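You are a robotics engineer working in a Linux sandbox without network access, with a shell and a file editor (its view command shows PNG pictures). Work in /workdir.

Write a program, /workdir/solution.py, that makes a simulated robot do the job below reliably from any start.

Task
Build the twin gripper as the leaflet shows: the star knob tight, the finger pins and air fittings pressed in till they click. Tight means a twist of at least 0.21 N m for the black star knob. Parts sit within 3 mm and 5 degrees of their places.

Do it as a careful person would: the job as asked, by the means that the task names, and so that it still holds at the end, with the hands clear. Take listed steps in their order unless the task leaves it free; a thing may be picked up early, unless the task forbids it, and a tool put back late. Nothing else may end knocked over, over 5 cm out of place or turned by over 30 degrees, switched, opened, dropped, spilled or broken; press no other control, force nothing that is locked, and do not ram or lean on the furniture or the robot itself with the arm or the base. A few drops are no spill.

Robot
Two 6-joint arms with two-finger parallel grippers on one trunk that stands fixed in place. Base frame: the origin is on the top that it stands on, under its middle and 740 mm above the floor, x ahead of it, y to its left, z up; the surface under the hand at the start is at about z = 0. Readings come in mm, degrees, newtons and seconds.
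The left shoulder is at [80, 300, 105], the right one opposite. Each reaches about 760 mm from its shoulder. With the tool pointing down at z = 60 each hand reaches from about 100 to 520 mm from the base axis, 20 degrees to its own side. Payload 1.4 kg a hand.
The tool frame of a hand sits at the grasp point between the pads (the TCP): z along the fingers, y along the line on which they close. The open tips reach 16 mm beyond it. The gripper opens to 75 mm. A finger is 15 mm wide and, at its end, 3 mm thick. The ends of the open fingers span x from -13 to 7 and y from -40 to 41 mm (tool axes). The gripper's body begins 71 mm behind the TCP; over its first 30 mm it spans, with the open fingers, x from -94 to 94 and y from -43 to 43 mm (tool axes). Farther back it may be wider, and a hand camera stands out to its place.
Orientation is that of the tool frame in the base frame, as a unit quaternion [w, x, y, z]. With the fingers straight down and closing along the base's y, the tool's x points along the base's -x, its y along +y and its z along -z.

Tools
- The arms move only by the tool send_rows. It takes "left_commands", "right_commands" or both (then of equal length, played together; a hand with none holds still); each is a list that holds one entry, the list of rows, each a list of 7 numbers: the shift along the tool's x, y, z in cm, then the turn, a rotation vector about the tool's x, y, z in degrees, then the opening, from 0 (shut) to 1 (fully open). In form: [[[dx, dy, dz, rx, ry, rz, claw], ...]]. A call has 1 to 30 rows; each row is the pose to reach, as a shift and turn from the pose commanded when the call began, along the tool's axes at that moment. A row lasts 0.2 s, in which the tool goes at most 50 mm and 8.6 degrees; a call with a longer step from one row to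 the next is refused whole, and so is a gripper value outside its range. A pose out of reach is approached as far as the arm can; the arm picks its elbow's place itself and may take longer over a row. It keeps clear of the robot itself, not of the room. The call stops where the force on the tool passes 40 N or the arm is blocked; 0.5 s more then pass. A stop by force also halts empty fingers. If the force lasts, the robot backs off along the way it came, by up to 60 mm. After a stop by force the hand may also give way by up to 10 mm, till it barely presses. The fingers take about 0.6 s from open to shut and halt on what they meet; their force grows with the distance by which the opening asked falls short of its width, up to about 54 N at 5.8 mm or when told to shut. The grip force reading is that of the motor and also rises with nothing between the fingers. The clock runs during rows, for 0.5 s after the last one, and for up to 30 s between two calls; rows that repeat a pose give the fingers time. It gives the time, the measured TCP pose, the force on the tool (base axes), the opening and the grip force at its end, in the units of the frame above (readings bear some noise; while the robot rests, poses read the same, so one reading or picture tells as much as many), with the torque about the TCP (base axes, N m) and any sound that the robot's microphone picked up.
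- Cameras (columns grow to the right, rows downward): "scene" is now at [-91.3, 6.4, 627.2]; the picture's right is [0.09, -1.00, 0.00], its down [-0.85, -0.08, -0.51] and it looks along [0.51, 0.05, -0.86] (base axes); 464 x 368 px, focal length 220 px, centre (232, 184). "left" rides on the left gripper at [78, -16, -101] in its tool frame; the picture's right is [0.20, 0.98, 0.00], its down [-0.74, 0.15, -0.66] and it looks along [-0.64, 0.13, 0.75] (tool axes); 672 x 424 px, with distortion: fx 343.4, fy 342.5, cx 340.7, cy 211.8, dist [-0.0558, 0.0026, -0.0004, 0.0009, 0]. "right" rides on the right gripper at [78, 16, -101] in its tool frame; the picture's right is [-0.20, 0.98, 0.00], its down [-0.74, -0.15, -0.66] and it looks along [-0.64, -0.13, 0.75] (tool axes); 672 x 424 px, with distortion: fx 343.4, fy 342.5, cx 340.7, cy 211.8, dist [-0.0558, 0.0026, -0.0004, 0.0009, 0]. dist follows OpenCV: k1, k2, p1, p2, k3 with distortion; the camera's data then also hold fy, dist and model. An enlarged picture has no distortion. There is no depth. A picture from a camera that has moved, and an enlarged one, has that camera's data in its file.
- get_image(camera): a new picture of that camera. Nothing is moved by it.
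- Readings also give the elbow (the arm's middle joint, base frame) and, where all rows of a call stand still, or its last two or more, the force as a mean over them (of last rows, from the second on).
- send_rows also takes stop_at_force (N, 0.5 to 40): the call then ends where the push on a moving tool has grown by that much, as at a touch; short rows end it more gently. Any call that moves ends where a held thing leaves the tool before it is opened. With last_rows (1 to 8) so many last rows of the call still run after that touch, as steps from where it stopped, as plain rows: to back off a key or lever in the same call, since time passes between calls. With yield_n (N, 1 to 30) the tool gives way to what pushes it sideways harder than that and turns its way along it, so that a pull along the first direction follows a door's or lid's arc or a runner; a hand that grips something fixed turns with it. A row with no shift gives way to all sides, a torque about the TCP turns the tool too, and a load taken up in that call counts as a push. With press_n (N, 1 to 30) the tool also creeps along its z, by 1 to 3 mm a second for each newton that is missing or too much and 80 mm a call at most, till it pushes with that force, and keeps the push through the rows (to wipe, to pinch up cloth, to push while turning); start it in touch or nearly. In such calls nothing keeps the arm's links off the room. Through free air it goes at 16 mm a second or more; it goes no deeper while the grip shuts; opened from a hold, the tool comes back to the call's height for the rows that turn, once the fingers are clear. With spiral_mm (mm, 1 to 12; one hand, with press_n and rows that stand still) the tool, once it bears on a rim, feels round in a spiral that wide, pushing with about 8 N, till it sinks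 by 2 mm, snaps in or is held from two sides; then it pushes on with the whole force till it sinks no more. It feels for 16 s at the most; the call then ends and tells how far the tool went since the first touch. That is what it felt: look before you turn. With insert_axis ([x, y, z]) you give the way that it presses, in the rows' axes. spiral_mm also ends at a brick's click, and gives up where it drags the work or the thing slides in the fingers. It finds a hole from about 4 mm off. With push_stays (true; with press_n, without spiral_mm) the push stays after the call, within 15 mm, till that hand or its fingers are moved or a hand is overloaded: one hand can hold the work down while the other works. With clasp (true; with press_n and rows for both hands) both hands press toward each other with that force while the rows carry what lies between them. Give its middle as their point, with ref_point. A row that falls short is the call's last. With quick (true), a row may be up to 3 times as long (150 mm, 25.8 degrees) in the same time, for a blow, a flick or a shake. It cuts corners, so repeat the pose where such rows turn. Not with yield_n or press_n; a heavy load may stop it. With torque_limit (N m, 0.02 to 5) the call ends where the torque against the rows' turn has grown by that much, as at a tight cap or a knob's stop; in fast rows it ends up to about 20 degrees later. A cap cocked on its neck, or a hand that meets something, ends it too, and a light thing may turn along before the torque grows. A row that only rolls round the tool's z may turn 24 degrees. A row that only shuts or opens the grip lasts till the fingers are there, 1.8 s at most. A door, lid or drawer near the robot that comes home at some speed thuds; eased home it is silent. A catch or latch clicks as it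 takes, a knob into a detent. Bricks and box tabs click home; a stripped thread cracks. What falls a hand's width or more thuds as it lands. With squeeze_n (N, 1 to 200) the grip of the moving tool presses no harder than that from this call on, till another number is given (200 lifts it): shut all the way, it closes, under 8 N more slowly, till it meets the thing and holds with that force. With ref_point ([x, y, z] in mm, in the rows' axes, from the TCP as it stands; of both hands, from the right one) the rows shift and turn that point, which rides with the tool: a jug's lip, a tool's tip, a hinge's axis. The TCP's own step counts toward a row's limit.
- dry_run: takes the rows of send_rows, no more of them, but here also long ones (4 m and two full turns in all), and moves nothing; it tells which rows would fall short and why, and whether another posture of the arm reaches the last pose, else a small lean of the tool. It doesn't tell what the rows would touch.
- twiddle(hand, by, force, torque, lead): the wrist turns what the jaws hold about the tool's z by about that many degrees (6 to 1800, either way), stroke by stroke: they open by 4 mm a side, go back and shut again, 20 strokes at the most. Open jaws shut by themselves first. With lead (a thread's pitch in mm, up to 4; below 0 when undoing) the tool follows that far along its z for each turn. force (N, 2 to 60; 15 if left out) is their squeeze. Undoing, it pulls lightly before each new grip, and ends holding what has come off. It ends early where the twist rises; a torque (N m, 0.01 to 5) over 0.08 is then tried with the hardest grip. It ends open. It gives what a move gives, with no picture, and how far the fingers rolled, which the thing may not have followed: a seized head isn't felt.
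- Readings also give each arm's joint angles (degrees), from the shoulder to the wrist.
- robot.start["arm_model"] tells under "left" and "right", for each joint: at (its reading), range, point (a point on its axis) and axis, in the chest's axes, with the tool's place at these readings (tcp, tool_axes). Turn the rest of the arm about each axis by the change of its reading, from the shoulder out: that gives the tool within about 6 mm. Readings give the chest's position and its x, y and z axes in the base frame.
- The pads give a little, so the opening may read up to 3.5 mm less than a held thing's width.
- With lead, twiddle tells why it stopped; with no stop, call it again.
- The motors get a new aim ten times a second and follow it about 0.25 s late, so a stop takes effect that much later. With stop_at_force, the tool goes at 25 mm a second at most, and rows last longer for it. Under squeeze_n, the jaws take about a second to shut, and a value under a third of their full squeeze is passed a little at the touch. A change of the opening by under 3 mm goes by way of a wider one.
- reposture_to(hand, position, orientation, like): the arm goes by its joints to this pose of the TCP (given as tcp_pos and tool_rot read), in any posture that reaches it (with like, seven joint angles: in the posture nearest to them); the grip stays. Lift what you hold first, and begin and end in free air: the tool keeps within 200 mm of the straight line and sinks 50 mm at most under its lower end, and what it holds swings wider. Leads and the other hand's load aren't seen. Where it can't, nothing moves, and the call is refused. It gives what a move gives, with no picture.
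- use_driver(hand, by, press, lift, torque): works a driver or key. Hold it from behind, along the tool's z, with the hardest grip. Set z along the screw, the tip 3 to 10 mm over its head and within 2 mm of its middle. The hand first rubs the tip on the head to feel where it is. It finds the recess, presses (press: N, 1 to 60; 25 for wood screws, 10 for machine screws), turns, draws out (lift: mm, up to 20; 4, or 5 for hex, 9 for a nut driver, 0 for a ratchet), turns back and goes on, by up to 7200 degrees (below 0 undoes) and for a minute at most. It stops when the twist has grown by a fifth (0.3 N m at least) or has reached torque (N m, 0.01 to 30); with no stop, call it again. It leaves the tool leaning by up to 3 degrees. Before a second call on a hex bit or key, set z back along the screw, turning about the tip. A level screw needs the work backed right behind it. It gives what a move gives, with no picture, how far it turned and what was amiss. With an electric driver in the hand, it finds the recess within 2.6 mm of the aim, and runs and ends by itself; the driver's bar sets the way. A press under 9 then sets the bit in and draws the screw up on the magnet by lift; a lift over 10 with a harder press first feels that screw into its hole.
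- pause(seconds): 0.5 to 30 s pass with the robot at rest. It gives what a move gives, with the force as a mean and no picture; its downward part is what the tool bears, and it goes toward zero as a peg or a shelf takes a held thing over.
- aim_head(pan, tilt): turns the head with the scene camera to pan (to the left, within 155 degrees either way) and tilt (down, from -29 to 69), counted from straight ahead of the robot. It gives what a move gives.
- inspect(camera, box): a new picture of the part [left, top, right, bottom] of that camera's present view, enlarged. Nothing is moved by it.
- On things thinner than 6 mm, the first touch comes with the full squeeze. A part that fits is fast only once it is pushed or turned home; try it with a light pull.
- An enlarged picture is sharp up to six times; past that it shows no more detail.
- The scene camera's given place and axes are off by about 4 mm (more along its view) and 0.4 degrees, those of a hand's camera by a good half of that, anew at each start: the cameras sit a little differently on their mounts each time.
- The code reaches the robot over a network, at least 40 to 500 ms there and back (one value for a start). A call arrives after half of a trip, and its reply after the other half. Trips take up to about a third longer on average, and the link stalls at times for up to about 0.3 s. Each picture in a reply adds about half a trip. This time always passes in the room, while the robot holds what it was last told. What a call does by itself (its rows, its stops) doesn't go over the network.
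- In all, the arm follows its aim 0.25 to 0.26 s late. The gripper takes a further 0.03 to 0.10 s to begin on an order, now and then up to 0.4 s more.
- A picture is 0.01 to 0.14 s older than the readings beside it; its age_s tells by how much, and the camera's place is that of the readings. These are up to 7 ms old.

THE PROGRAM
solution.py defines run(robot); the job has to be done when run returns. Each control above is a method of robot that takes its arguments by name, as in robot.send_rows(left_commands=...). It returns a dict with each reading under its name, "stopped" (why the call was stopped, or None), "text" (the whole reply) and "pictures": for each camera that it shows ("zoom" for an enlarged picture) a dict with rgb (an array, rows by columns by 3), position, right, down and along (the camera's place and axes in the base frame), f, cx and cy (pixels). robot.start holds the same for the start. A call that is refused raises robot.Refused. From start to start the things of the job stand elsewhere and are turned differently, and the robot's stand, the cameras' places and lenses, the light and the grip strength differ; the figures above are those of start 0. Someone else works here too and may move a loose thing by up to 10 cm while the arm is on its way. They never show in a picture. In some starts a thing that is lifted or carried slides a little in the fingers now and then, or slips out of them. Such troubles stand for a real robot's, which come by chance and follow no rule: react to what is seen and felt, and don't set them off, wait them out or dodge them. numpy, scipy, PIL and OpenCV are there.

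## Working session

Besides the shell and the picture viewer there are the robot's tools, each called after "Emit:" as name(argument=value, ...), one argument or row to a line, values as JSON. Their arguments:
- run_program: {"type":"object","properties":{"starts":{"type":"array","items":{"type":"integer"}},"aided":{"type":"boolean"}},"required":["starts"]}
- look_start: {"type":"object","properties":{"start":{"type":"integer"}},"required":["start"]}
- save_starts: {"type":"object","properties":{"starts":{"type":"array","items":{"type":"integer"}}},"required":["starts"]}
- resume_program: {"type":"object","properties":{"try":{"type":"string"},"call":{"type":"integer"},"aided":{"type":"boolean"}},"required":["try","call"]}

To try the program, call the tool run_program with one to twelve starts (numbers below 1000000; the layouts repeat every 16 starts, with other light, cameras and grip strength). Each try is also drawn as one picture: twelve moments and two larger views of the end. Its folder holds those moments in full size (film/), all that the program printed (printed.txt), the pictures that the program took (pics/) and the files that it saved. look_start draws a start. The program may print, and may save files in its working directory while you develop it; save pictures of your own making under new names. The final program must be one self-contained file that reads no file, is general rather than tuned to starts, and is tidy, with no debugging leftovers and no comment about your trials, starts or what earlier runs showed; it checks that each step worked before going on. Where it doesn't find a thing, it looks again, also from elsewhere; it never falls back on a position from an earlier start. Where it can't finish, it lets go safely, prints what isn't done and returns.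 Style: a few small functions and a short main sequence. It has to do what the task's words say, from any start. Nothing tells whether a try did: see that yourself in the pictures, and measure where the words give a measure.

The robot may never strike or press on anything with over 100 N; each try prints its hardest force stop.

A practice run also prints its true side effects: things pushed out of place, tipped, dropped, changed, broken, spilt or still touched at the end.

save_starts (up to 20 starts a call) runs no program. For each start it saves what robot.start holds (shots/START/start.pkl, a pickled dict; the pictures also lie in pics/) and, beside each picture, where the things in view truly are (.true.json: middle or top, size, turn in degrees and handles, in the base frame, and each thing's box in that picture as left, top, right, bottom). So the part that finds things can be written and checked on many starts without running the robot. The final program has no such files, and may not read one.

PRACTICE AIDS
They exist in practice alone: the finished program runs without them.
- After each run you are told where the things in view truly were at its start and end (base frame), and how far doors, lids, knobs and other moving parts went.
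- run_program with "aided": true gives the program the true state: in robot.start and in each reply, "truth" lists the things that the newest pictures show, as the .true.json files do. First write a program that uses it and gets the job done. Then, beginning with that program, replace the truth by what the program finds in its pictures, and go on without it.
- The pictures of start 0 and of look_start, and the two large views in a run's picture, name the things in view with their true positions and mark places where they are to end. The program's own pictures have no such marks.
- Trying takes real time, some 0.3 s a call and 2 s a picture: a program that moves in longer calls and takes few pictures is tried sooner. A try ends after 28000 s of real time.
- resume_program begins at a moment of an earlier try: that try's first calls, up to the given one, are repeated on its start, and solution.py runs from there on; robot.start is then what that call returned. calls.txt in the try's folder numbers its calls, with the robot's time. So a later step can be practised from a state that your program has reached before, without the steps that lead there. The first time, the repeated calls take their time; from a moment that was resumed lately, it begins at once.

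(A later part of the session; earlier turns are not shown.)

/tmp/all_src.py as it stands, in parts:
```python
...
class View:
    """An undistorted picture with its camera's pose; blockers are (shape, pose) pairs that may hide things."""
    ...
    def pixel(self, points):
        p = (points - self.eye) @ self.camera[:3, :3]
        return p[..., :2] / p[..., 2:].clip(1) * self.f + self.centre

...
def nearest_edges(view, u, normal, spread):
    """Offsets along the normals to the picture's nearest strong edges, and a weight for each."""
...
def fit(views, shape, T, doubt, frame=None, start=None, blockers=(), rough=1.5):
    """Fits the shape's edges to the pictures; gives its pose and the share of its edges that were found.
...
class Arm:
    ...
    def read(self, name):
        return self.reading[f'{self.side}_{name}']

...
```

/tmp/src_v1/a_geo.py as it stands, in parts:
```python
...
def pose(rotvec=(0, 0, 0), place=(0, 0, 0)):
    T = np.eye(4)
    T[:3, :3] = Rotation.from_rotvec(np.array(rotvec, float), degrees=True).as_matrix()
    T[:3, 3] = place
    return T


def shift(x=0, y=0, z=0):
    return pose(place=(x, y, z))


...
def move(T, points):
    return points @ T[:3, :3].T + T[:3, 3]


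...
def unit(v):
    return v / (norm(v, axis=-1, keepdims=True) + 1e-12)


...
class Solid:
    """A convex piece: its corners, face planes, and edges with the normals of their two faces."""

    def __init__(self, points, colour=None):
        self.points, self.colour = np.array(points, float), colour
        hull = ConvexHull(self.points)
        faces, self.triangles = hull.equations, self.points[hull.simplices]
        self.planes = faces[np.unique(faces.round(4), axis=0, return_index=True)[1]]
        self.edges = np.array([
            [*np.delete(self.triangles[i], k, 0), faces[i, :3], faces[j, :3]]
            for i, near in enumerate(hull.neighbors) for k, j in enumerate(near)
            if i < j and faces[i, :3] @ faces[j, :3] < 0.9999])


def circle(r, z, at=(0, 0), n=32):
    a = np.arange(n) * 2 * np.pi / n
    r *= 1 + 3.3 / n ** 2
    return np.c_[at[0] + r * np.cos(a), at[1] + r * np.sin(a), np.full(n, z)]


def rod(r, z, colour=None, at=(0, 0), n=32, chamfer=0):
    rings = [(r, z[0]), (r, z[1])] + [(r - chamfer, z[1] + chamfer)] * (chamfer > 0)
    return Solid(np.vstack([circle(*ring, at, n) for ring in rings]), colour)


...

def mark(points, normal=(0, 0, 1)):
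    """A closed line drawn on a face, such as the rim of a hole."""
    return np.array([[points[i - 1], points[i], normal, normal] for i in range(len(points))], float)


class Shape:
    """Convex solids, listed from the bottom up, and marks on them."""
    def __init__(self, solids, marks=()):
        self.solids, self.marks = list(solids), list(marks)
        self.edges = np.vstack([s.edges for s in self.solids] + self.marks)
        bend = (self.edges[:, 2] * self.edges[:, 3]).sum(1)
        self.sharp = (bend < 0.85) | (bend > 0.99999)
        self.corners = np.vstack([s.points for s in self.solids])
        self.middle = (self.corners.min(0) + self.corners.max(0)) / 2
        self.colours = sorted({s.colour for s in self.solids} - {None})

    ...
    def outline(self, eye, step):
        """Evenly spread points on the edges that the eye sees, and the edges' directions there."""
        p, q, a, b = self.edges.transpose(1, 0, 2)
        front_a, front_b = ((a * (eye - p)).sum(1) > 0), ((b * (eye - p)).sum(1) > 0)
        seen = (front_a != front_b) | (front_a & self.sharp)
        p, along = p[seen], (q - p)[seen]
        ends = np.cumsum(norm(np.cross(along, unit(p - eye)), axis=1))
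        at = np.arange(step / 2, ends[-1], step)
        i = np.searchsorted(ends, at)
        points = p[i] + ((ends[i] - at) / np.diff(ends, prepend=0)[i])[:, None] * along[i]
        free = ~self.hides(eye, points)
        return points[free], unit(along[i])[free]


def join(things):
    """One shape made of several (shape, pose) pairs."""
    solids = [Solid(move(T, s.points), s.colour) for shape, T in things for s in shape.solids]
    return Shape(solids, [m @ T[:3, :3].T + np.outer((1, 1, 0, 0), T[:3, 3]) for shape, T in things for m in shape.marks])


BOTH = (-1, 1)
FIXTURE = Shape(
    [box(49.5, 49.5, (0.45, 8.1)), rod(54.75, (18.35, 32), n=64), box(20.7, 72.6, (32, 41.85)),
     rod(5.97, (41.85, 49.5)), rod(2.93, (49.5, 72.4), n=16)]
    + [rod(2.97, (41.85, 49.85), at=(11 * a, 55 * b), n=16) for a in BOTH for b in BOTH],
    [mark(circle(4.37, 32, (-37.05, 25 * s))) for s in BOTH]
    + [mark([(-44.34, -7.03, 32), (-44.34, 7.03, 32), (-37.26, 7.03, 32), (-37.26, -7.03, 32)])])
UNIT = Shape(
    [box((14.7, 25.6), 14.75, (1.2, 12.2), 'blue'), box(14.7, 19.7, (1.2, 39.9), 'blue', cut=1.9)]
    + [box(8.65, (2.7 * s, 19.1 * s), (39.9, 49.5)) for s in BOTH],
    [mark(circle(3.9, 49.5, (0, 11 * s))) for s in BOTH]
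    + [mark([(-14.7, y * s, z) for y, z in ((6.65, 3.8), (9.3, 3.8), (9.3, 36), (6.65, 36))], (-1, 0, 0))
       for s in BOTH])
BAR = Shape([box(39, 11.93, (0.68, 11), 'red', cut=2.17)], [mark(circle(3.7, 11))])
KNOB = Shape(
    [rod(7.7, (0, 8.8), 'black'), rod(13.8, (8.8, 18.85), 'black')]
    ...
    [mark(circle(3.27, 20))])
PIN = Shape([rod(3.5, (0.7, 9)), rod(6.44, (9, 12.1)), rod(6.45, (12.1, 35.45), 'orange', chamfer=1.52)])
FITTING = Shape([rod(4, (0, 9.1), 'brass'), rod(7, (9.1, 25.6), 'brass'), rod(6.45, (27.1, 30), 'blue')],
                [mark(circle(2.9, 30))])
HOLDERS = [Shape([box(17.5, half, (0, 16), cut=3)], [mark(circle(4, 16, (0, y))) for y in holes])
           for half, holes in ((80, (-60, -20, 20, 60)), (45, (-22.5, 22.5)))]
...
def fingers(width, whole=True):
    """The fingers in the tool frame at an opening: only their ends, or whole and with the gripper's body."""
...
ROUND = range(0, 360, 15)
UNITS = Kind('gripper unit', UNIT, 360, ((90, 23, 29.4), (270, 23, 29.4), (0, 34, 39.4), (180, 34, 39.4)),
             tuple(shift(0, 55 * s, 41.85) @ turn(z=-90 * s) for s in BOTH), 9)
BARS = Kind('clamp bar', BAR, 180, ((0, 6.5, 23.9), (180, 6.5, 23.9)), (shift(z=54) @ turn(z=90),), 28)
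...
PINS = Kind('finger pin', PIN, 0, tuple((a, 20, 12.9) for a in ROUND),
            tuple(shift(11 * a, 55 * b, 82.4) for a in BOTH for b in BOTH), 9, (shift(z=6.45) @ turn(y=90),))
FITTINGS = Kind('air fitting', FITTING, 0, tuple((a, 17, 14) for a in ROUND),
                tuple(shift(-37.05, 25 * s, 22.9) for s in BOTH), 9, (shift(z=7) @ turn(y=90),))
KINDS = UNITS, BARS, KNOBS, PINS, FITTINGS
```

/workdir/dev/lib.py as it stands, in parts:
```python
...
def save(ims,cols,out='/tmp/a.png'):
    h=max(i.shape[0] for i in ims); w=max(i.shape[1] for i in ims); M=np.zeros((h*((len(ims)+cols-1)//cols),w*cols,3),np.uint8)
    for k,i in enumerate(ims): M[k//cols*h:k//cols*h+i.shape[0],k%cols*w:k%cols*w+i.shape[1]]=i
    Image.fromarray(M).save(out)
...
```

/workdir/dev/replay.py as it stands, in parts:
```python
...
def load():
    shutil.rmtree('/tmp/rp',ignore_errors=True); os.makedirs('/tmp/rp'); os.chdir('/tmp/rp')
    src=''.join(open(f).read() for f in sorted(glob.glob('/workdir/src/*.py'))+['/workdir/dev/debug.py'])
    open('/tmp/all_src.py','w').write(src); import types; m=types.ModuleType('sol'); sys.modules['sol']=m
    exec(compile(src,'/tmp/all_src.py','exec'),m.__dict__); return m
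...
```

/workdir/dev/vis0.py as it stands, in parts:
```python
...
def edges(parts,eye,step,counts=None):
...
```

```bash
cd /workdir; python3 - <<'E'
s=open('src/a_geo.py').read()
s=s.replace('''    """A convex piece: its corners, face planes, and edges with the normals of their two faces."""

    def __init__(self, points, colour=None):
        self.points, self.colour = np.array(points, float), colour
''','''    """A convex piece: its corners, face planes, and edges with the normals of their two faces.

    A piece with rounded edges is given by its core, which the true surface wraps at the distance bevel.
    """

    def __init__(self, points, colour=None, bevel=0):
        self.points, self.colour, self.bevel = np.array(points, float), colour, bevel
''')
a=s.index("def rod("); b=s.index("def mark(")
s=s[:a]+'''def rod(r, z, colour=None, at=(0, 0), n=32, chamfer=0, bevel=0):
    r, low, high = r - bevel, z[0] + bevel, z[1] - bevel
    rings = [(r, low), (r, high - chamfer), (r - chamfer, high)]
    return Solid(np.vstack([circle(*ring, at, n) for ring in rings[:2 + (chamfer > 0)]]), colour, bevel)


def box(x, y, z, colour=None, cut=0, bevel=0):
    x, y, z = (np.sort((-s, s) if np.isscalar(s) else s) + (bevel, -bevel) for s in (x, y, z))
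    return Solid([(a - np.sign(a) * u, b - np.sign(b) * v, c) for a in x for b in y for c in z
                  for u, v in {(0, cut), (cut, 0)}], colour, bevel)


'''+s[b:]
s=s.replace('''        bend = (self.edges[:, 2]''','''        self.bevels = np.zeros(len(self.edges))
        self.bevels[:sum(len(s.edges) for s in self.solids)] = [s.bevel for s in self.solids for _ in s.edges]
        bend = (self.edges[:, 2]''')
a=s.index("        seen = (front_a != front_b)"); b=s.index("        ends = np.cumsum")
s=s[:a]+'''        seen, across = (front_a != front_b) | (front_a & self.sharp), np.cross(q - p, p - eye)
        out = unit(np.where((front_a != front_b)[:, None], across * (across * (a + b)).sum(1)[:, None], a + b))
        p, along = (p + self.bevels[:, None] * out)[seen], (q - p)[seen]
'''+s[b:]
s=s.replace("Solid(move(T, s.points), s.colour) for","Solid(move(T, s.points), s.colour, s.bevel) for")
open('src/a_geo.py','w').write(s)
E
cat > dev/fitdims.py <<'E'
exec(open('/workdir/dev/lib.py').read())
import sys
def note(*a): pass
S=[s for f in sorted(glob.glob('/workdir/states/col_*.pkl')) for s in pickle.load(open(f,'rb'))]
def unit_(hx,hy,z1,cut,bv,tx,ty,tz,tb,jx,jy0,jy1,jz,jb,hr,s0,s1,sz0,sz1,z0=0):
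    return Shape([box((10,tx),ty,(0,tz),'blue',bevel=tb),box(hx,hy,(z0,z1),'blue',cut,bv)]+[box(jx,(jy0*s,jy1*s),(z1-2,jz),bevel=jb) for s in BOTH],
      [mark(circle(hr,jz,(0,11*s))) for s in BOTH]+[mark([(-hx,y*s,z) for y,z in((s0,sz0),(s1,sz0),(s1,sz1),(s0,sz1))],(-1,0,0)) for s in BOTH])
def bar_(hx,hy,z1,cut,bv,hr): return Shape([box(hx,hy,(0,z1),'red',cut,bv)],[mark(circle(hr,z1))])
def pin_(r0,z1,r1,z2,r2,z3,ch,bv): return Shape([rod(r0,(0,z1+1),bevel=.5),rod(r1,(z1,z2),bevel=.3),rod(r2,(z2-1,z3),'orange',chamfer=ch,bevel=bv)])
def fit_(r0,z1,r1,z2,b1,r2,z3,z4,b2,hr): return Shape([rod(r0,(0,z1+1),'brass',bevel=.5),rod(r1,(z1,z2),'brass',bevel=b1),rod(r2,(z3,z4),'blue',bevel=b2)],[mark(circle(hr,z4))])
def fix_(h,bz,bb,R,dz0,dz1,db,px,py,pb,cr,cz,sr,sz,dr,dz,hr,hx,hy,lx0,lx1,ly):
    return Shape([box(h,h,(0,bz),bevel=bb),rod(R,(dz0,dz1),n=64,bevel=db),box(px,py,(dz1-1,42),bevel=pb),rod(cr,(40,cz),bevel=.4),rod(sr,(cz-2,sz),n=16,chamfer=1)]
      +[rod(dr,(40,dz),at=(11*a,55*b),n=16,chamfer=.7) for a in BOTH for b in BOTH],[mark(circle(hr,dz1,(hx,hy*s))) for s in BOTH]+[mark([(lx0,-ly,dz1),(lx0,ly,dz1),(lx1,ly,dz1),(lx1,-ly,dz1)])])
M=dict(UNIT=(unit_,dict(hx=15,hy=20,z1=40,cut=1.5,bv=1,tx=26,ty=15,tz=12,tb=.8,jx=9,jy0=2.5,jy1=19.5,jz=50,jb=.8,hr=3.9,s0=6.65,s1=9.3,sz0=3.8,sz1=36),'hy'),
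 BAR=(bar_,dict(hx=39.3,hy=12,z1=11,cut=1.8,bv=.8,hr=3.7),'hy'),
 PIN=(pin_,dict(r0=3.5,z1=9,r1=6.5,z2=12,r2=6.5,z3=37,ch=1,bv=.5),'r2'),
 FITTING=(fit_,dict(r0=4,z1=9,r1=7,z2=26,b1=.5,r2=6.5,z3=26.5,z4=30,b2=.5,hr=2.9),'r1'),
 FIXTURE=(fix_,dict(h=50,bz=8,bb=1,R=55,dz0=18,dz1=32,db=.8,px=21,py=73,pb=.8,cr=6,cz=50,sr=3,sz=74,dr=3,dz=51,hr=4.37,hx=-37,hy=25,lx0=-44.3,lx1=-37.3,ly=7),'R'))
def view_of(s):
    v=View(s,s['camera']); G=globals(); bl=[(fingers(round(s['width'])),s['tool'])]
    if s['name'] in('ASM','FIXTURE'):
        D=s['T'] if s['name']=='ASM' else np.eye(4)
        bl+=[(G[n],D@T) for n,T in s['built']+s['loose']]+([(G[s['load'][0]],s['tool']@s['load'][1])] if s['load'] else [])
    v.blockers=bl; return v,(s['T']@s['fixture'] if s['name']=='ASM' else s['T'])
def solve(name,fixed=(),iters=5,**start):
    make,P,anchor=M[name]; P=dict(P,**start); keys=[k for k in P if k not in(anchor,*fixed)]
    sam=[s for s in S if s['name']==name or (name=='FIXTURE' and s['name']=='ASM' and len(s['built'])<2)]
    sam=sam[::max(1,len(sam)//60)]; VT=[list(view_of(s)) for s in sam]; P0=dict(P)
    for it in range(iters):
        sh=make(**P); pert=[make(**dict(P,**{k:P[k]+.1})) for k in keys]; H=np.eye(len(keys))*20; g=-20*np.array([P[k]-P0[k] for k in keys]); F=[]; E=[]
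        for vt in VT:
            v,T=vt; T,found=fit([v],sh,T,(3,3,3,5,5,5),rough=.8); vt[1]=T
            if found<.5: continue
            pts,u,n=v.outline(sh,T); off,w=nearest_edges(v,u,n,1.5); w=w/(1+(off/.8)**2)**2
            mid=move(T,sh.middle); J=[]
            for k in range(6):
                d=np.zeros(6); d[k]=.01; J.append(((v.pixel(move(shift(*mid)@pose(d[:3],d[3:])@shift(*-mid),pts))-u)*n).sum(1)/.01)
            eye=move(inv(T),v.eye); loc=move(inv(T),pts)
            for q in pert:
                dp,_=q.outline(eye,.12*(3 if name=='FIXTURE' else 1)); dist,i=cKDTree(dp).query(loc)
                J.append(np.where(dist<.35,((v.pixel(move(T,dp[i]))-u)*n).sum(1)/.1,0))
            J=np.array(J).T; A=J.T@(J*w[:,None]); b=J.T@(w*off); Ai=inv(A[:6,:6]+np.eye(6)*.01)
            H+=A[6:,6:]-A[6:,:6]@Ai@A[:6,6:]; g+=b[6:]-A[6:,:6]@Ai@b[:6]; F.append(found); E.append(np.sqrt((w*off**2).sum()/w.sum()))
        d=np.linalg.solve(H,g)*1.3
        for k,x in zip(keys,d): P[k]=max(P[k]+x,.02) if P[k]>0 else P[k]+x
    print(name,len(F),'found %.3f rms %.3f'%(np.mean(F),np.mean(E)),' '.join(f'{k}={v:.2f}' for k,v in P.items()),'last step %.2f'%abs(d).max(),flush=True)
    return P,sam,VT
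if __name__=='__main__':
    for n in sys.argv[1:]: solve(n)
E
export OMP_NUM_THREADS=1 OPENBLAS_NUM_THREADS=1; (python3 dev/fitdims.py UNIT BAR PIN FITTING 2>&1 | tail -8) & python3 dev/fitdims.py FIXTURE 2>&1 | tail; wait
```

```text
UNIT 94 found 0.802 rms 0.328 hx=14.98 hy=20.00 z1=39.99 cut=1.51 bv=0.89 tx=25.99 ty=15.02 tz=12.17 tb=0.83 jx=8.80 jy0=2.64 jy1=19.30 jz=49.83 jb=0.21 hr=3.93 s0=6.81 s1=9.32 sz0=3.32 sz1=36.69 last step 0.07
BAR 31 found 0.844 rms 0.262 hx=39.24 hy=12.00 z1=10.57 cut=2.03 bv=0.04 hr=3.75 last step 0.01
PIN 32 found 0.752 rms 0.253 r0=3.52 z1=8.80 r1=6.59 z2=12.10 r2=6.50 z3=37.07 ch=1.20 bv=0.55 last step 0.07
FITTING 8 found 0.931 rms 0.196 r0=4.12 z1=9.09 r1=7.00 z2=25.59 b1=0.06 r2=6.47 z3=27.10 z4=29.90 b2=0.05 hr=2.94 last step 0.03
FIXTURE 84 found 0.835 rms 0.316 h=50.03 bz=7.83 bb=1.56 R=55.00 dz0=17.93 dz1=32.27 db=1.15 px=21.07 py=72.91 pb=1.93 cr=5.98 cz=50.19 sr=2.89 sz=74.19 dr=2.96 dz=50.82 hr=4.24 hx=-37.18 hy=24.92 lx0=-44.54 lx1=-37.08 ly=7.06 last step 0.10
```

```bash
cd /workdir; python3 - <<'E'
s=open('src/a_geo.py').read()
a=s.index("FIXTURE = Shape("); b=s.index("KNOB = Shape(")
s=s[:a]+'''FIXTURE = Shape(
    [box(50, 50, (0, 7.9), bevel=1.4), rod(55, (18, 32.2), n=64, bevel=1.1), box(21, 72.9, (31, 42), bevel=1.6),
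     rod(6, (40, 50.1), bevel=0.4), rod(2.9, (48, 74.2), n=16, chamfer=1)]
    + [rod(2.97, (40, 50.9), at=(11 * a, 55 * b), n=16, chamfer=0.7) for a in BOTH for b in BOTH],
    [mark(circle(4.25, 32.2, (-37.1, 25 * s))) for s in BOTH]
    + [mark([(-44.5, -7.05, 32.2), (-44.5, 7.05, 32.2), (-37.1, 7.05, 32.2), (-37.1, -7.05, 32.2)])])
UNIT = Shape(
    [box((10, 26), 15, (0, 12.1), 'blue', bevel=0.85), box(15, 20, (0, 40), 'blue', cut=1.5, bevel=0.9)]
    + [box(8.8, (2.65 * s, 19.3 * s), (38, 49.85), bevel=0.25) for s in BOTH],
    [mark(circle(3.93, 49.85, (0, 11 * s))) for s in BOTH]
    + [mark([(-15, y * s, z) for y, z in ((6.8, 3.3), (9.3, 3.3), (9.3, 36.7), (6.8, 36.7))], (-1, 0, 0))
       for s in BOTH])
BAR = Shape([box(39.25, 12, (0.7, 11.27), 'red', cut=2)], [mark(circle(3.75, 11.27))])
'''+s[b:]
a=s.index("PIN = Shape("); b=s.index("HOLDERS = ")
s=s[:a]+'''PIN = Shape([rod(3.5, (0, 10), bevel=0.5), rod(6.55, (8.8, 12.1), bevel=0.3),
             rod(6.5, (11, 37.05), 'orange', chamfer=1.2, bevel=0.55)])
FITTING = Shape([rod(4.1, (0, 10), 'brass', bevel=0.5), rod(7, (9.1, 25.6), 'brass'), rod(6.47, (27.1, 29.9), 'blue')],
                [mark(circle(2.94, 29.9))])
'''+s[b:]
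s=s.replace("shift(0, 55 * s, 41.85)","shift(0, 55 * s, 42)").replace("55 * b, 82.4)","55 * b, 83)").replace("shift(-37.05, 25 * s, 22.9)","shift(-37.1, 25 * s, 23)")
s=s.replace("(90, 23, 29.4), (270, 23, 29.4), (0, 34, 39.4), (180, 34, 39.4)","(90, 23, 30), (270, 23, 30), (0, 34, 40), (180, 34, 40)")
open('src/a_geo.py','w').write(s)
E
cat > dev/t9.py <<'E'
exec(open('/workdir/dev/lib.py').read())
import re
S=[s for f in sorted(glob.glob('/workdir/states/col_*.pkl')) for s in pickle.load(open(f,'rb'))]
G=globals()
for i,s in enumerate(S[:-2]):
    if s['tag']=='load' and S[i+2]['tag']!='load' and s['name'] in ('UNIT','BAR','PIN','FITTING'):
        w=S[i+1]; hand=(fingers(round(s['width'])),s['tool']); close=View(s,s['camera']); wide=View(w,w['camera'])
        T,f1=fit([close],G[s['name']],s['T'],(1,8,1.5,4,1,4),s['tool']@shift(z=8),blockers=[hand])
        asm=join([(FIXTURE,w['fixture'])]+[(G[n],P) for n,P in w['built']])
        D,f2=fit([wide,close],asm,w['T'],(1,1,1,3,3,3),shift(*s['T'][:3,3]),blockers=[hand,(G[s['name']],T)]+[(G[n],P) for n,P in w['loose']])
        p=s['T'][:3,3]; dpart=T[:3,3]-p; dseat=move(D@inv(w['T']),p)-p; ray=unit((close.eye-p)*(1,1,0)); B=np.array([ray,np.cross((0,0,1),ray),(0,0,1)])
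        pr=[l for l in open(f"/workdir/runs/{s['run']}/notes.txt") if ' pressed' in l and int(l.split()[0])>s['call']][:1]
        z=float(pr[0].replace(']','').split()[-1]) if pr else np.nan
        print(s['run'][4:],s['name'],'part',B@dpart,'seat',B@dseat,'rel',B@(dpart-dseat),'z was %.1f now %.1f'%(z,z+(dpart-dseat)[2]-.15*(s['name']=='UNIT')-.6*(s['name']=='PIN')))
E
python3 dev/t9.py | sort -k2,2 -s
```

```text
start5 BAR part [-0.67 -0.   -0.87] seat [-0.16  0.04 -0.52] rel [-0.51 -0.04 -0.36] z was -2.4 now -2.8
start16 BAR part [-0.73  0.01 -0.87] seat [-0.17 -0.14 -0.48] rel [-0.56  0.15 -0.38] z was -3.3 now -3.6
start19 BAR part [-0.83 -0.02 -1.05] seat [-0.25 -0.09 -0.21] rel [-0.59  0.07 -0.84] z was -4.5 now -5.3
start20 BAR part [-0.62 -0.01 -1.08] seat [-0.05 -0.13 -0.44] rel [-0.57  0.13 -0.64] z was -1.2 now -1.9
start23 BAR part [-0.52  0.01 -0.93] seat [ 0.1  -0.17 -0.09] rel [-0.62  0.18 -0.84] z was -0.5 now -1.4
start25 BAR part [-0.76  0.01 -0.96] seat [-0.05  0.05 -0.46] rel [-0.72 -0.03 -0.5 ] z was -2.4 now -2.9
start27 BAR part [-0.59  0.01 -0.99] seat [ 0.05 -0.01 -0.27] rel [-0.64  0.02 -0.72] z was -2.1 now -2.8
start28 BAR part [-0.84 -0.03 -0.76] seat [-0.28  0.2  -0.53] rel [-0.55 -0.23 -0.22] z was 18.6 now 18.3
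start5 FITTING part [ 0.08 -0.01  0.03] seat [-0.14  0.14  0.52] rel [ 0.22 -0.14 -0.49] z was 0.3 now -0.1
start5 FITTING part [ 0.05 -0.    0.01] seat [-0.51 -0.2  -1.38] rel [0.56 0.2  1.39] z was -1.1 now 0.3
start5 PIN part [-0.62 -0.03 -0.58] seat [-0.27 -0.09 -0.68] rel [-0.35  0.07  0.1 ] z was 0.9 now 0.4
start5 PIN part [-0.65 -0.03 -0.41] seat [-0.69 -0.04 -1.  ] rel [0.04 0.01 0.59] z was 0.3 now 0.3
start5 PIN part [-0.29 -0.05 -0.46] seat [-0.27  0.08 -0.54] rel [-0.03 -0.13  0.08] z was 1.9 now 1.4
start5 PIN part [-0.56  0.04 -0.55] seat [-0.74  0.21 -0.59] rel [ 0.18 -0.17  0.04] z was 0.2 now -0.4
start27 PIN part [-0.62 -0.   -0.38] seat [-0.36 -0.09 -0.54] rel [-0.26  0.09  0.16] z was -0.1 now -0.5
start27 PIN part [-0.61 -0.   -0.36] seat [-0.9  -0.14 -1.16] rel [0.29 0.14 0.8 ] z was -0.5 now -0.3
start27 PIN part [-0.51  0.04 -0.33] seat [-0.58  0.09 -0.13] rel [ 0.06 -0.05 -0.2 ] z was 0.4 now -0.4
start27 PIN part [-0.53  0.03 -0.31] seat [-0.76 -0.16 -0.52] rel [0.23 0.2  0.21] z was 0.4 now 0.0
start5 UNIT part [-1.31 -0.27 -1.51] seat [-0.56 -0.12 -0.69] rel [-0.75 -0.15 -0.82] z was 1.3 now 0.4
start5 UNIT part [-1.08 -0.03 -1.19] seat [-0.1   0.04 -0.48] rel [-0.98 -0.07 -0.71] z was 0.7 now -0.2
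start16 UNIT part [-2.23  0.21 -1.25] seat [-0.29 -0.04 -0.19] rel [-1.94  0.25 -1.05] z was 10.1 now 8.9
start16 UNIT part [-1.24 -0.07 -1.42] seat [-0.28  0.38 -0.9 ] rel [-0.96 -0.45 -0.51] z was 0.1 now -0.5
start17 UNIT part [-1.17 -0.11 -1.23] seat [-0.19  0.03 -0.58] rel [-0.98 -0.14 -0.65] z was -0.0 now -0.8
start17 UNIT part [-1.13 -0.08 -1.24] seat [-0.01 -0.   -0.29] rel [-1.12 -0.07 -0.96] z was 0.2 now -0.9
start19 UNIT part [-1.39 -0.12 -1.26] seat [-0.   -0.12  0.07] rel [-1.39 -0.   -1.32] z was 9.7 now 8.2
start19 UNIT part [-1.59  0.17 -1.28] seat [-0.17  0.02 -0.23] rel [-1.42  0.15 -1.06] z was 0.3 now -0.9
start20 UNIT part [-1.16  0.07 -1.24] seat [-0.09  0.04 -0.26] rel [-1.07  0.03 -0.99] z was 8.6 now 7.4
start20 UNIT part [-1.09 -0.03 -1.22] seat [-0.02 -0.   -0.28] rel [-1.07 -0.02 -0.94] z was 0.7 now -0.4
start22 UNIT part [-1.58  0.06 -1.24] seat [-0.31 -0.04 -0.51] rel [-1.27  0.11 -0.73] z was -0.2 now -1.0
start22 UNIT part [-1.21 -0.03 -1.25] seat [-0.2  -0.22 -0.51] rel [-1.01  0.2  -0.74] z was 0.4 now -0.5
start23 UNIT part [-1.69 -0.07 -0.87] seat [ 0.31 -0.11  0.44] rel [-1.99  0.05 -1.31] z was -0.0 now -1.5
start23 UNIT part [-1.17 -0.08 -0.98] seat [-0.18  0.07 -0.36] rel [-1.   -0.15 -0.62] z was 8.6 now 7.8
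start24 UNIT part [-1.65 -0.08 -1.27] seat [-0.13 -0.47  0.2 ] rel [-1.52  0.39 -1.48] z was 0.5 now -1.2
start24 UNIT part [-2.01  0.26 -1.13] seat [-0.42  0.08 -0.46] rel [-1.59  0.17 -0.67] z was 9.5 now 8.6
start25 UNIT part [-1.71 -0.22 -1.37] seat [-0.27 -0.23 -0.06] rel [-1.44  0.01 -1.31] z was 1.6 now 0.1
start25 UNIT part [-1.21 -0.05 -0.57] seat [-0.23  0.09 -0.41] rel [-0.98 -0.14 -0.16] z was 0.2 now -0.1
start26 UNIT part [-1.18 -0.12 -1.32] seat [-0.01  0.1  -0.22] rel [-1.17 -0.22 -1.1 ] z was 0.9 now -0.3
start26 UNIT part [-1.17 -0.04 -1.42] seat [-0.19  0.11 -0.67] rel [-0.98 -0.15 -0.75] z was -0.3 now -1.2
start27 UNIT part [-1.18 -0.2  -1.34] seat [-0.53 -0.09 -0.65] rel [-0.65 -0.11 -0.7 ] z was 1.4 now 0.5
start27 UNIT part [-1.23 -0.05 -1.46] seat [-0.26  0.27 -0.86] rel [-0.98 -0.32 -0.6 ] z was 9.3 now 8.6
start28 UNIT part [-1.09 -0.06 -1.27] seat [ 0.13  0.28 -0.08] rel [-1.22 -0.34 -1.19] z was -0.1 now -1.4
start28 UNIT part [-1.13 -0.05 -1.47] seat [-0.2   0.04 -0.76] rel [-0.93 -0.09 -0.71] z was -0.4 now -1.3
```

```bash
cd /workdir; cat > dev/t10.py <<'E'
__name__='x'; exec(open('/workdir/dev/fitdims.py').read())
def tablez(name,sh):
    Z=[]
    for s in S:
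        if s['name']==name and s['tag']=='sight' and s['T'][2,3]<10:
            v,T=view_of(s); T,f=fit([v],sh,T,(1,1,3,4,4,4)); Z.append(T[2,3])
    print(name,len(Z),'table z %.2f +- %.2f'%(np.mean(Z),np.std(Z)))
for n in ('UNIT','BAR','KNOB','PIN','FITTING'): tablez(n,globals()[n])
for kw,fx in ((dict(hx=39,bv=.8,z1=12,cut=1.5),('hx','bv')),(dict(hx=39,bv=.8,z1=12,cut=1.5),('hx',))):
    P,_,_=solve('BAR',fx,**kw); tablez('BAR',bar_(**P))
E
python3 dev/t10.py; python3 - <<'E'
import pickle,glob,numpy as np
from PIL import Image
S=[s for f in sorted(glob.glob('/workdir/states/col_*.pkl')) for s in pickle.load(open(f,'rb'))]
B=[s for s in S if s['name']=='BAR']; ims=[(255*(s['rgb']/255)**.7).astype(np.uint8)[:420,:670] for s in (B[0],B[5])]
Image.fromarray(np.hstack(ims)).save('/tmp/a.png')
E
```

```text
UNIT 24 table z 0.36 +- 1.24
BAR 9 table z -2.10 +- 1.11
KNOB 7 table z 1.57 +- 0.80
PIN 8 table z 1.27 +- 0.76
FITTING 2 table z 0.99 +- 0.01
BAR 31 found 0.792 rms 0.282 hx=39.00 hy=12.00 z1=11.55 cut=1.57 bv=0.80 hr=3.73 last step 0.02
BAR 9 table z -1.32 +- 1.42
BAR 31 found 0.822 rms 0.284 hx=39.00 hy=12.00 z1=11.35 cut=1.82 bv=0.08 hr=3.76 last step 0.07
BAR 9 table z -2.09 +- 1.18
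```

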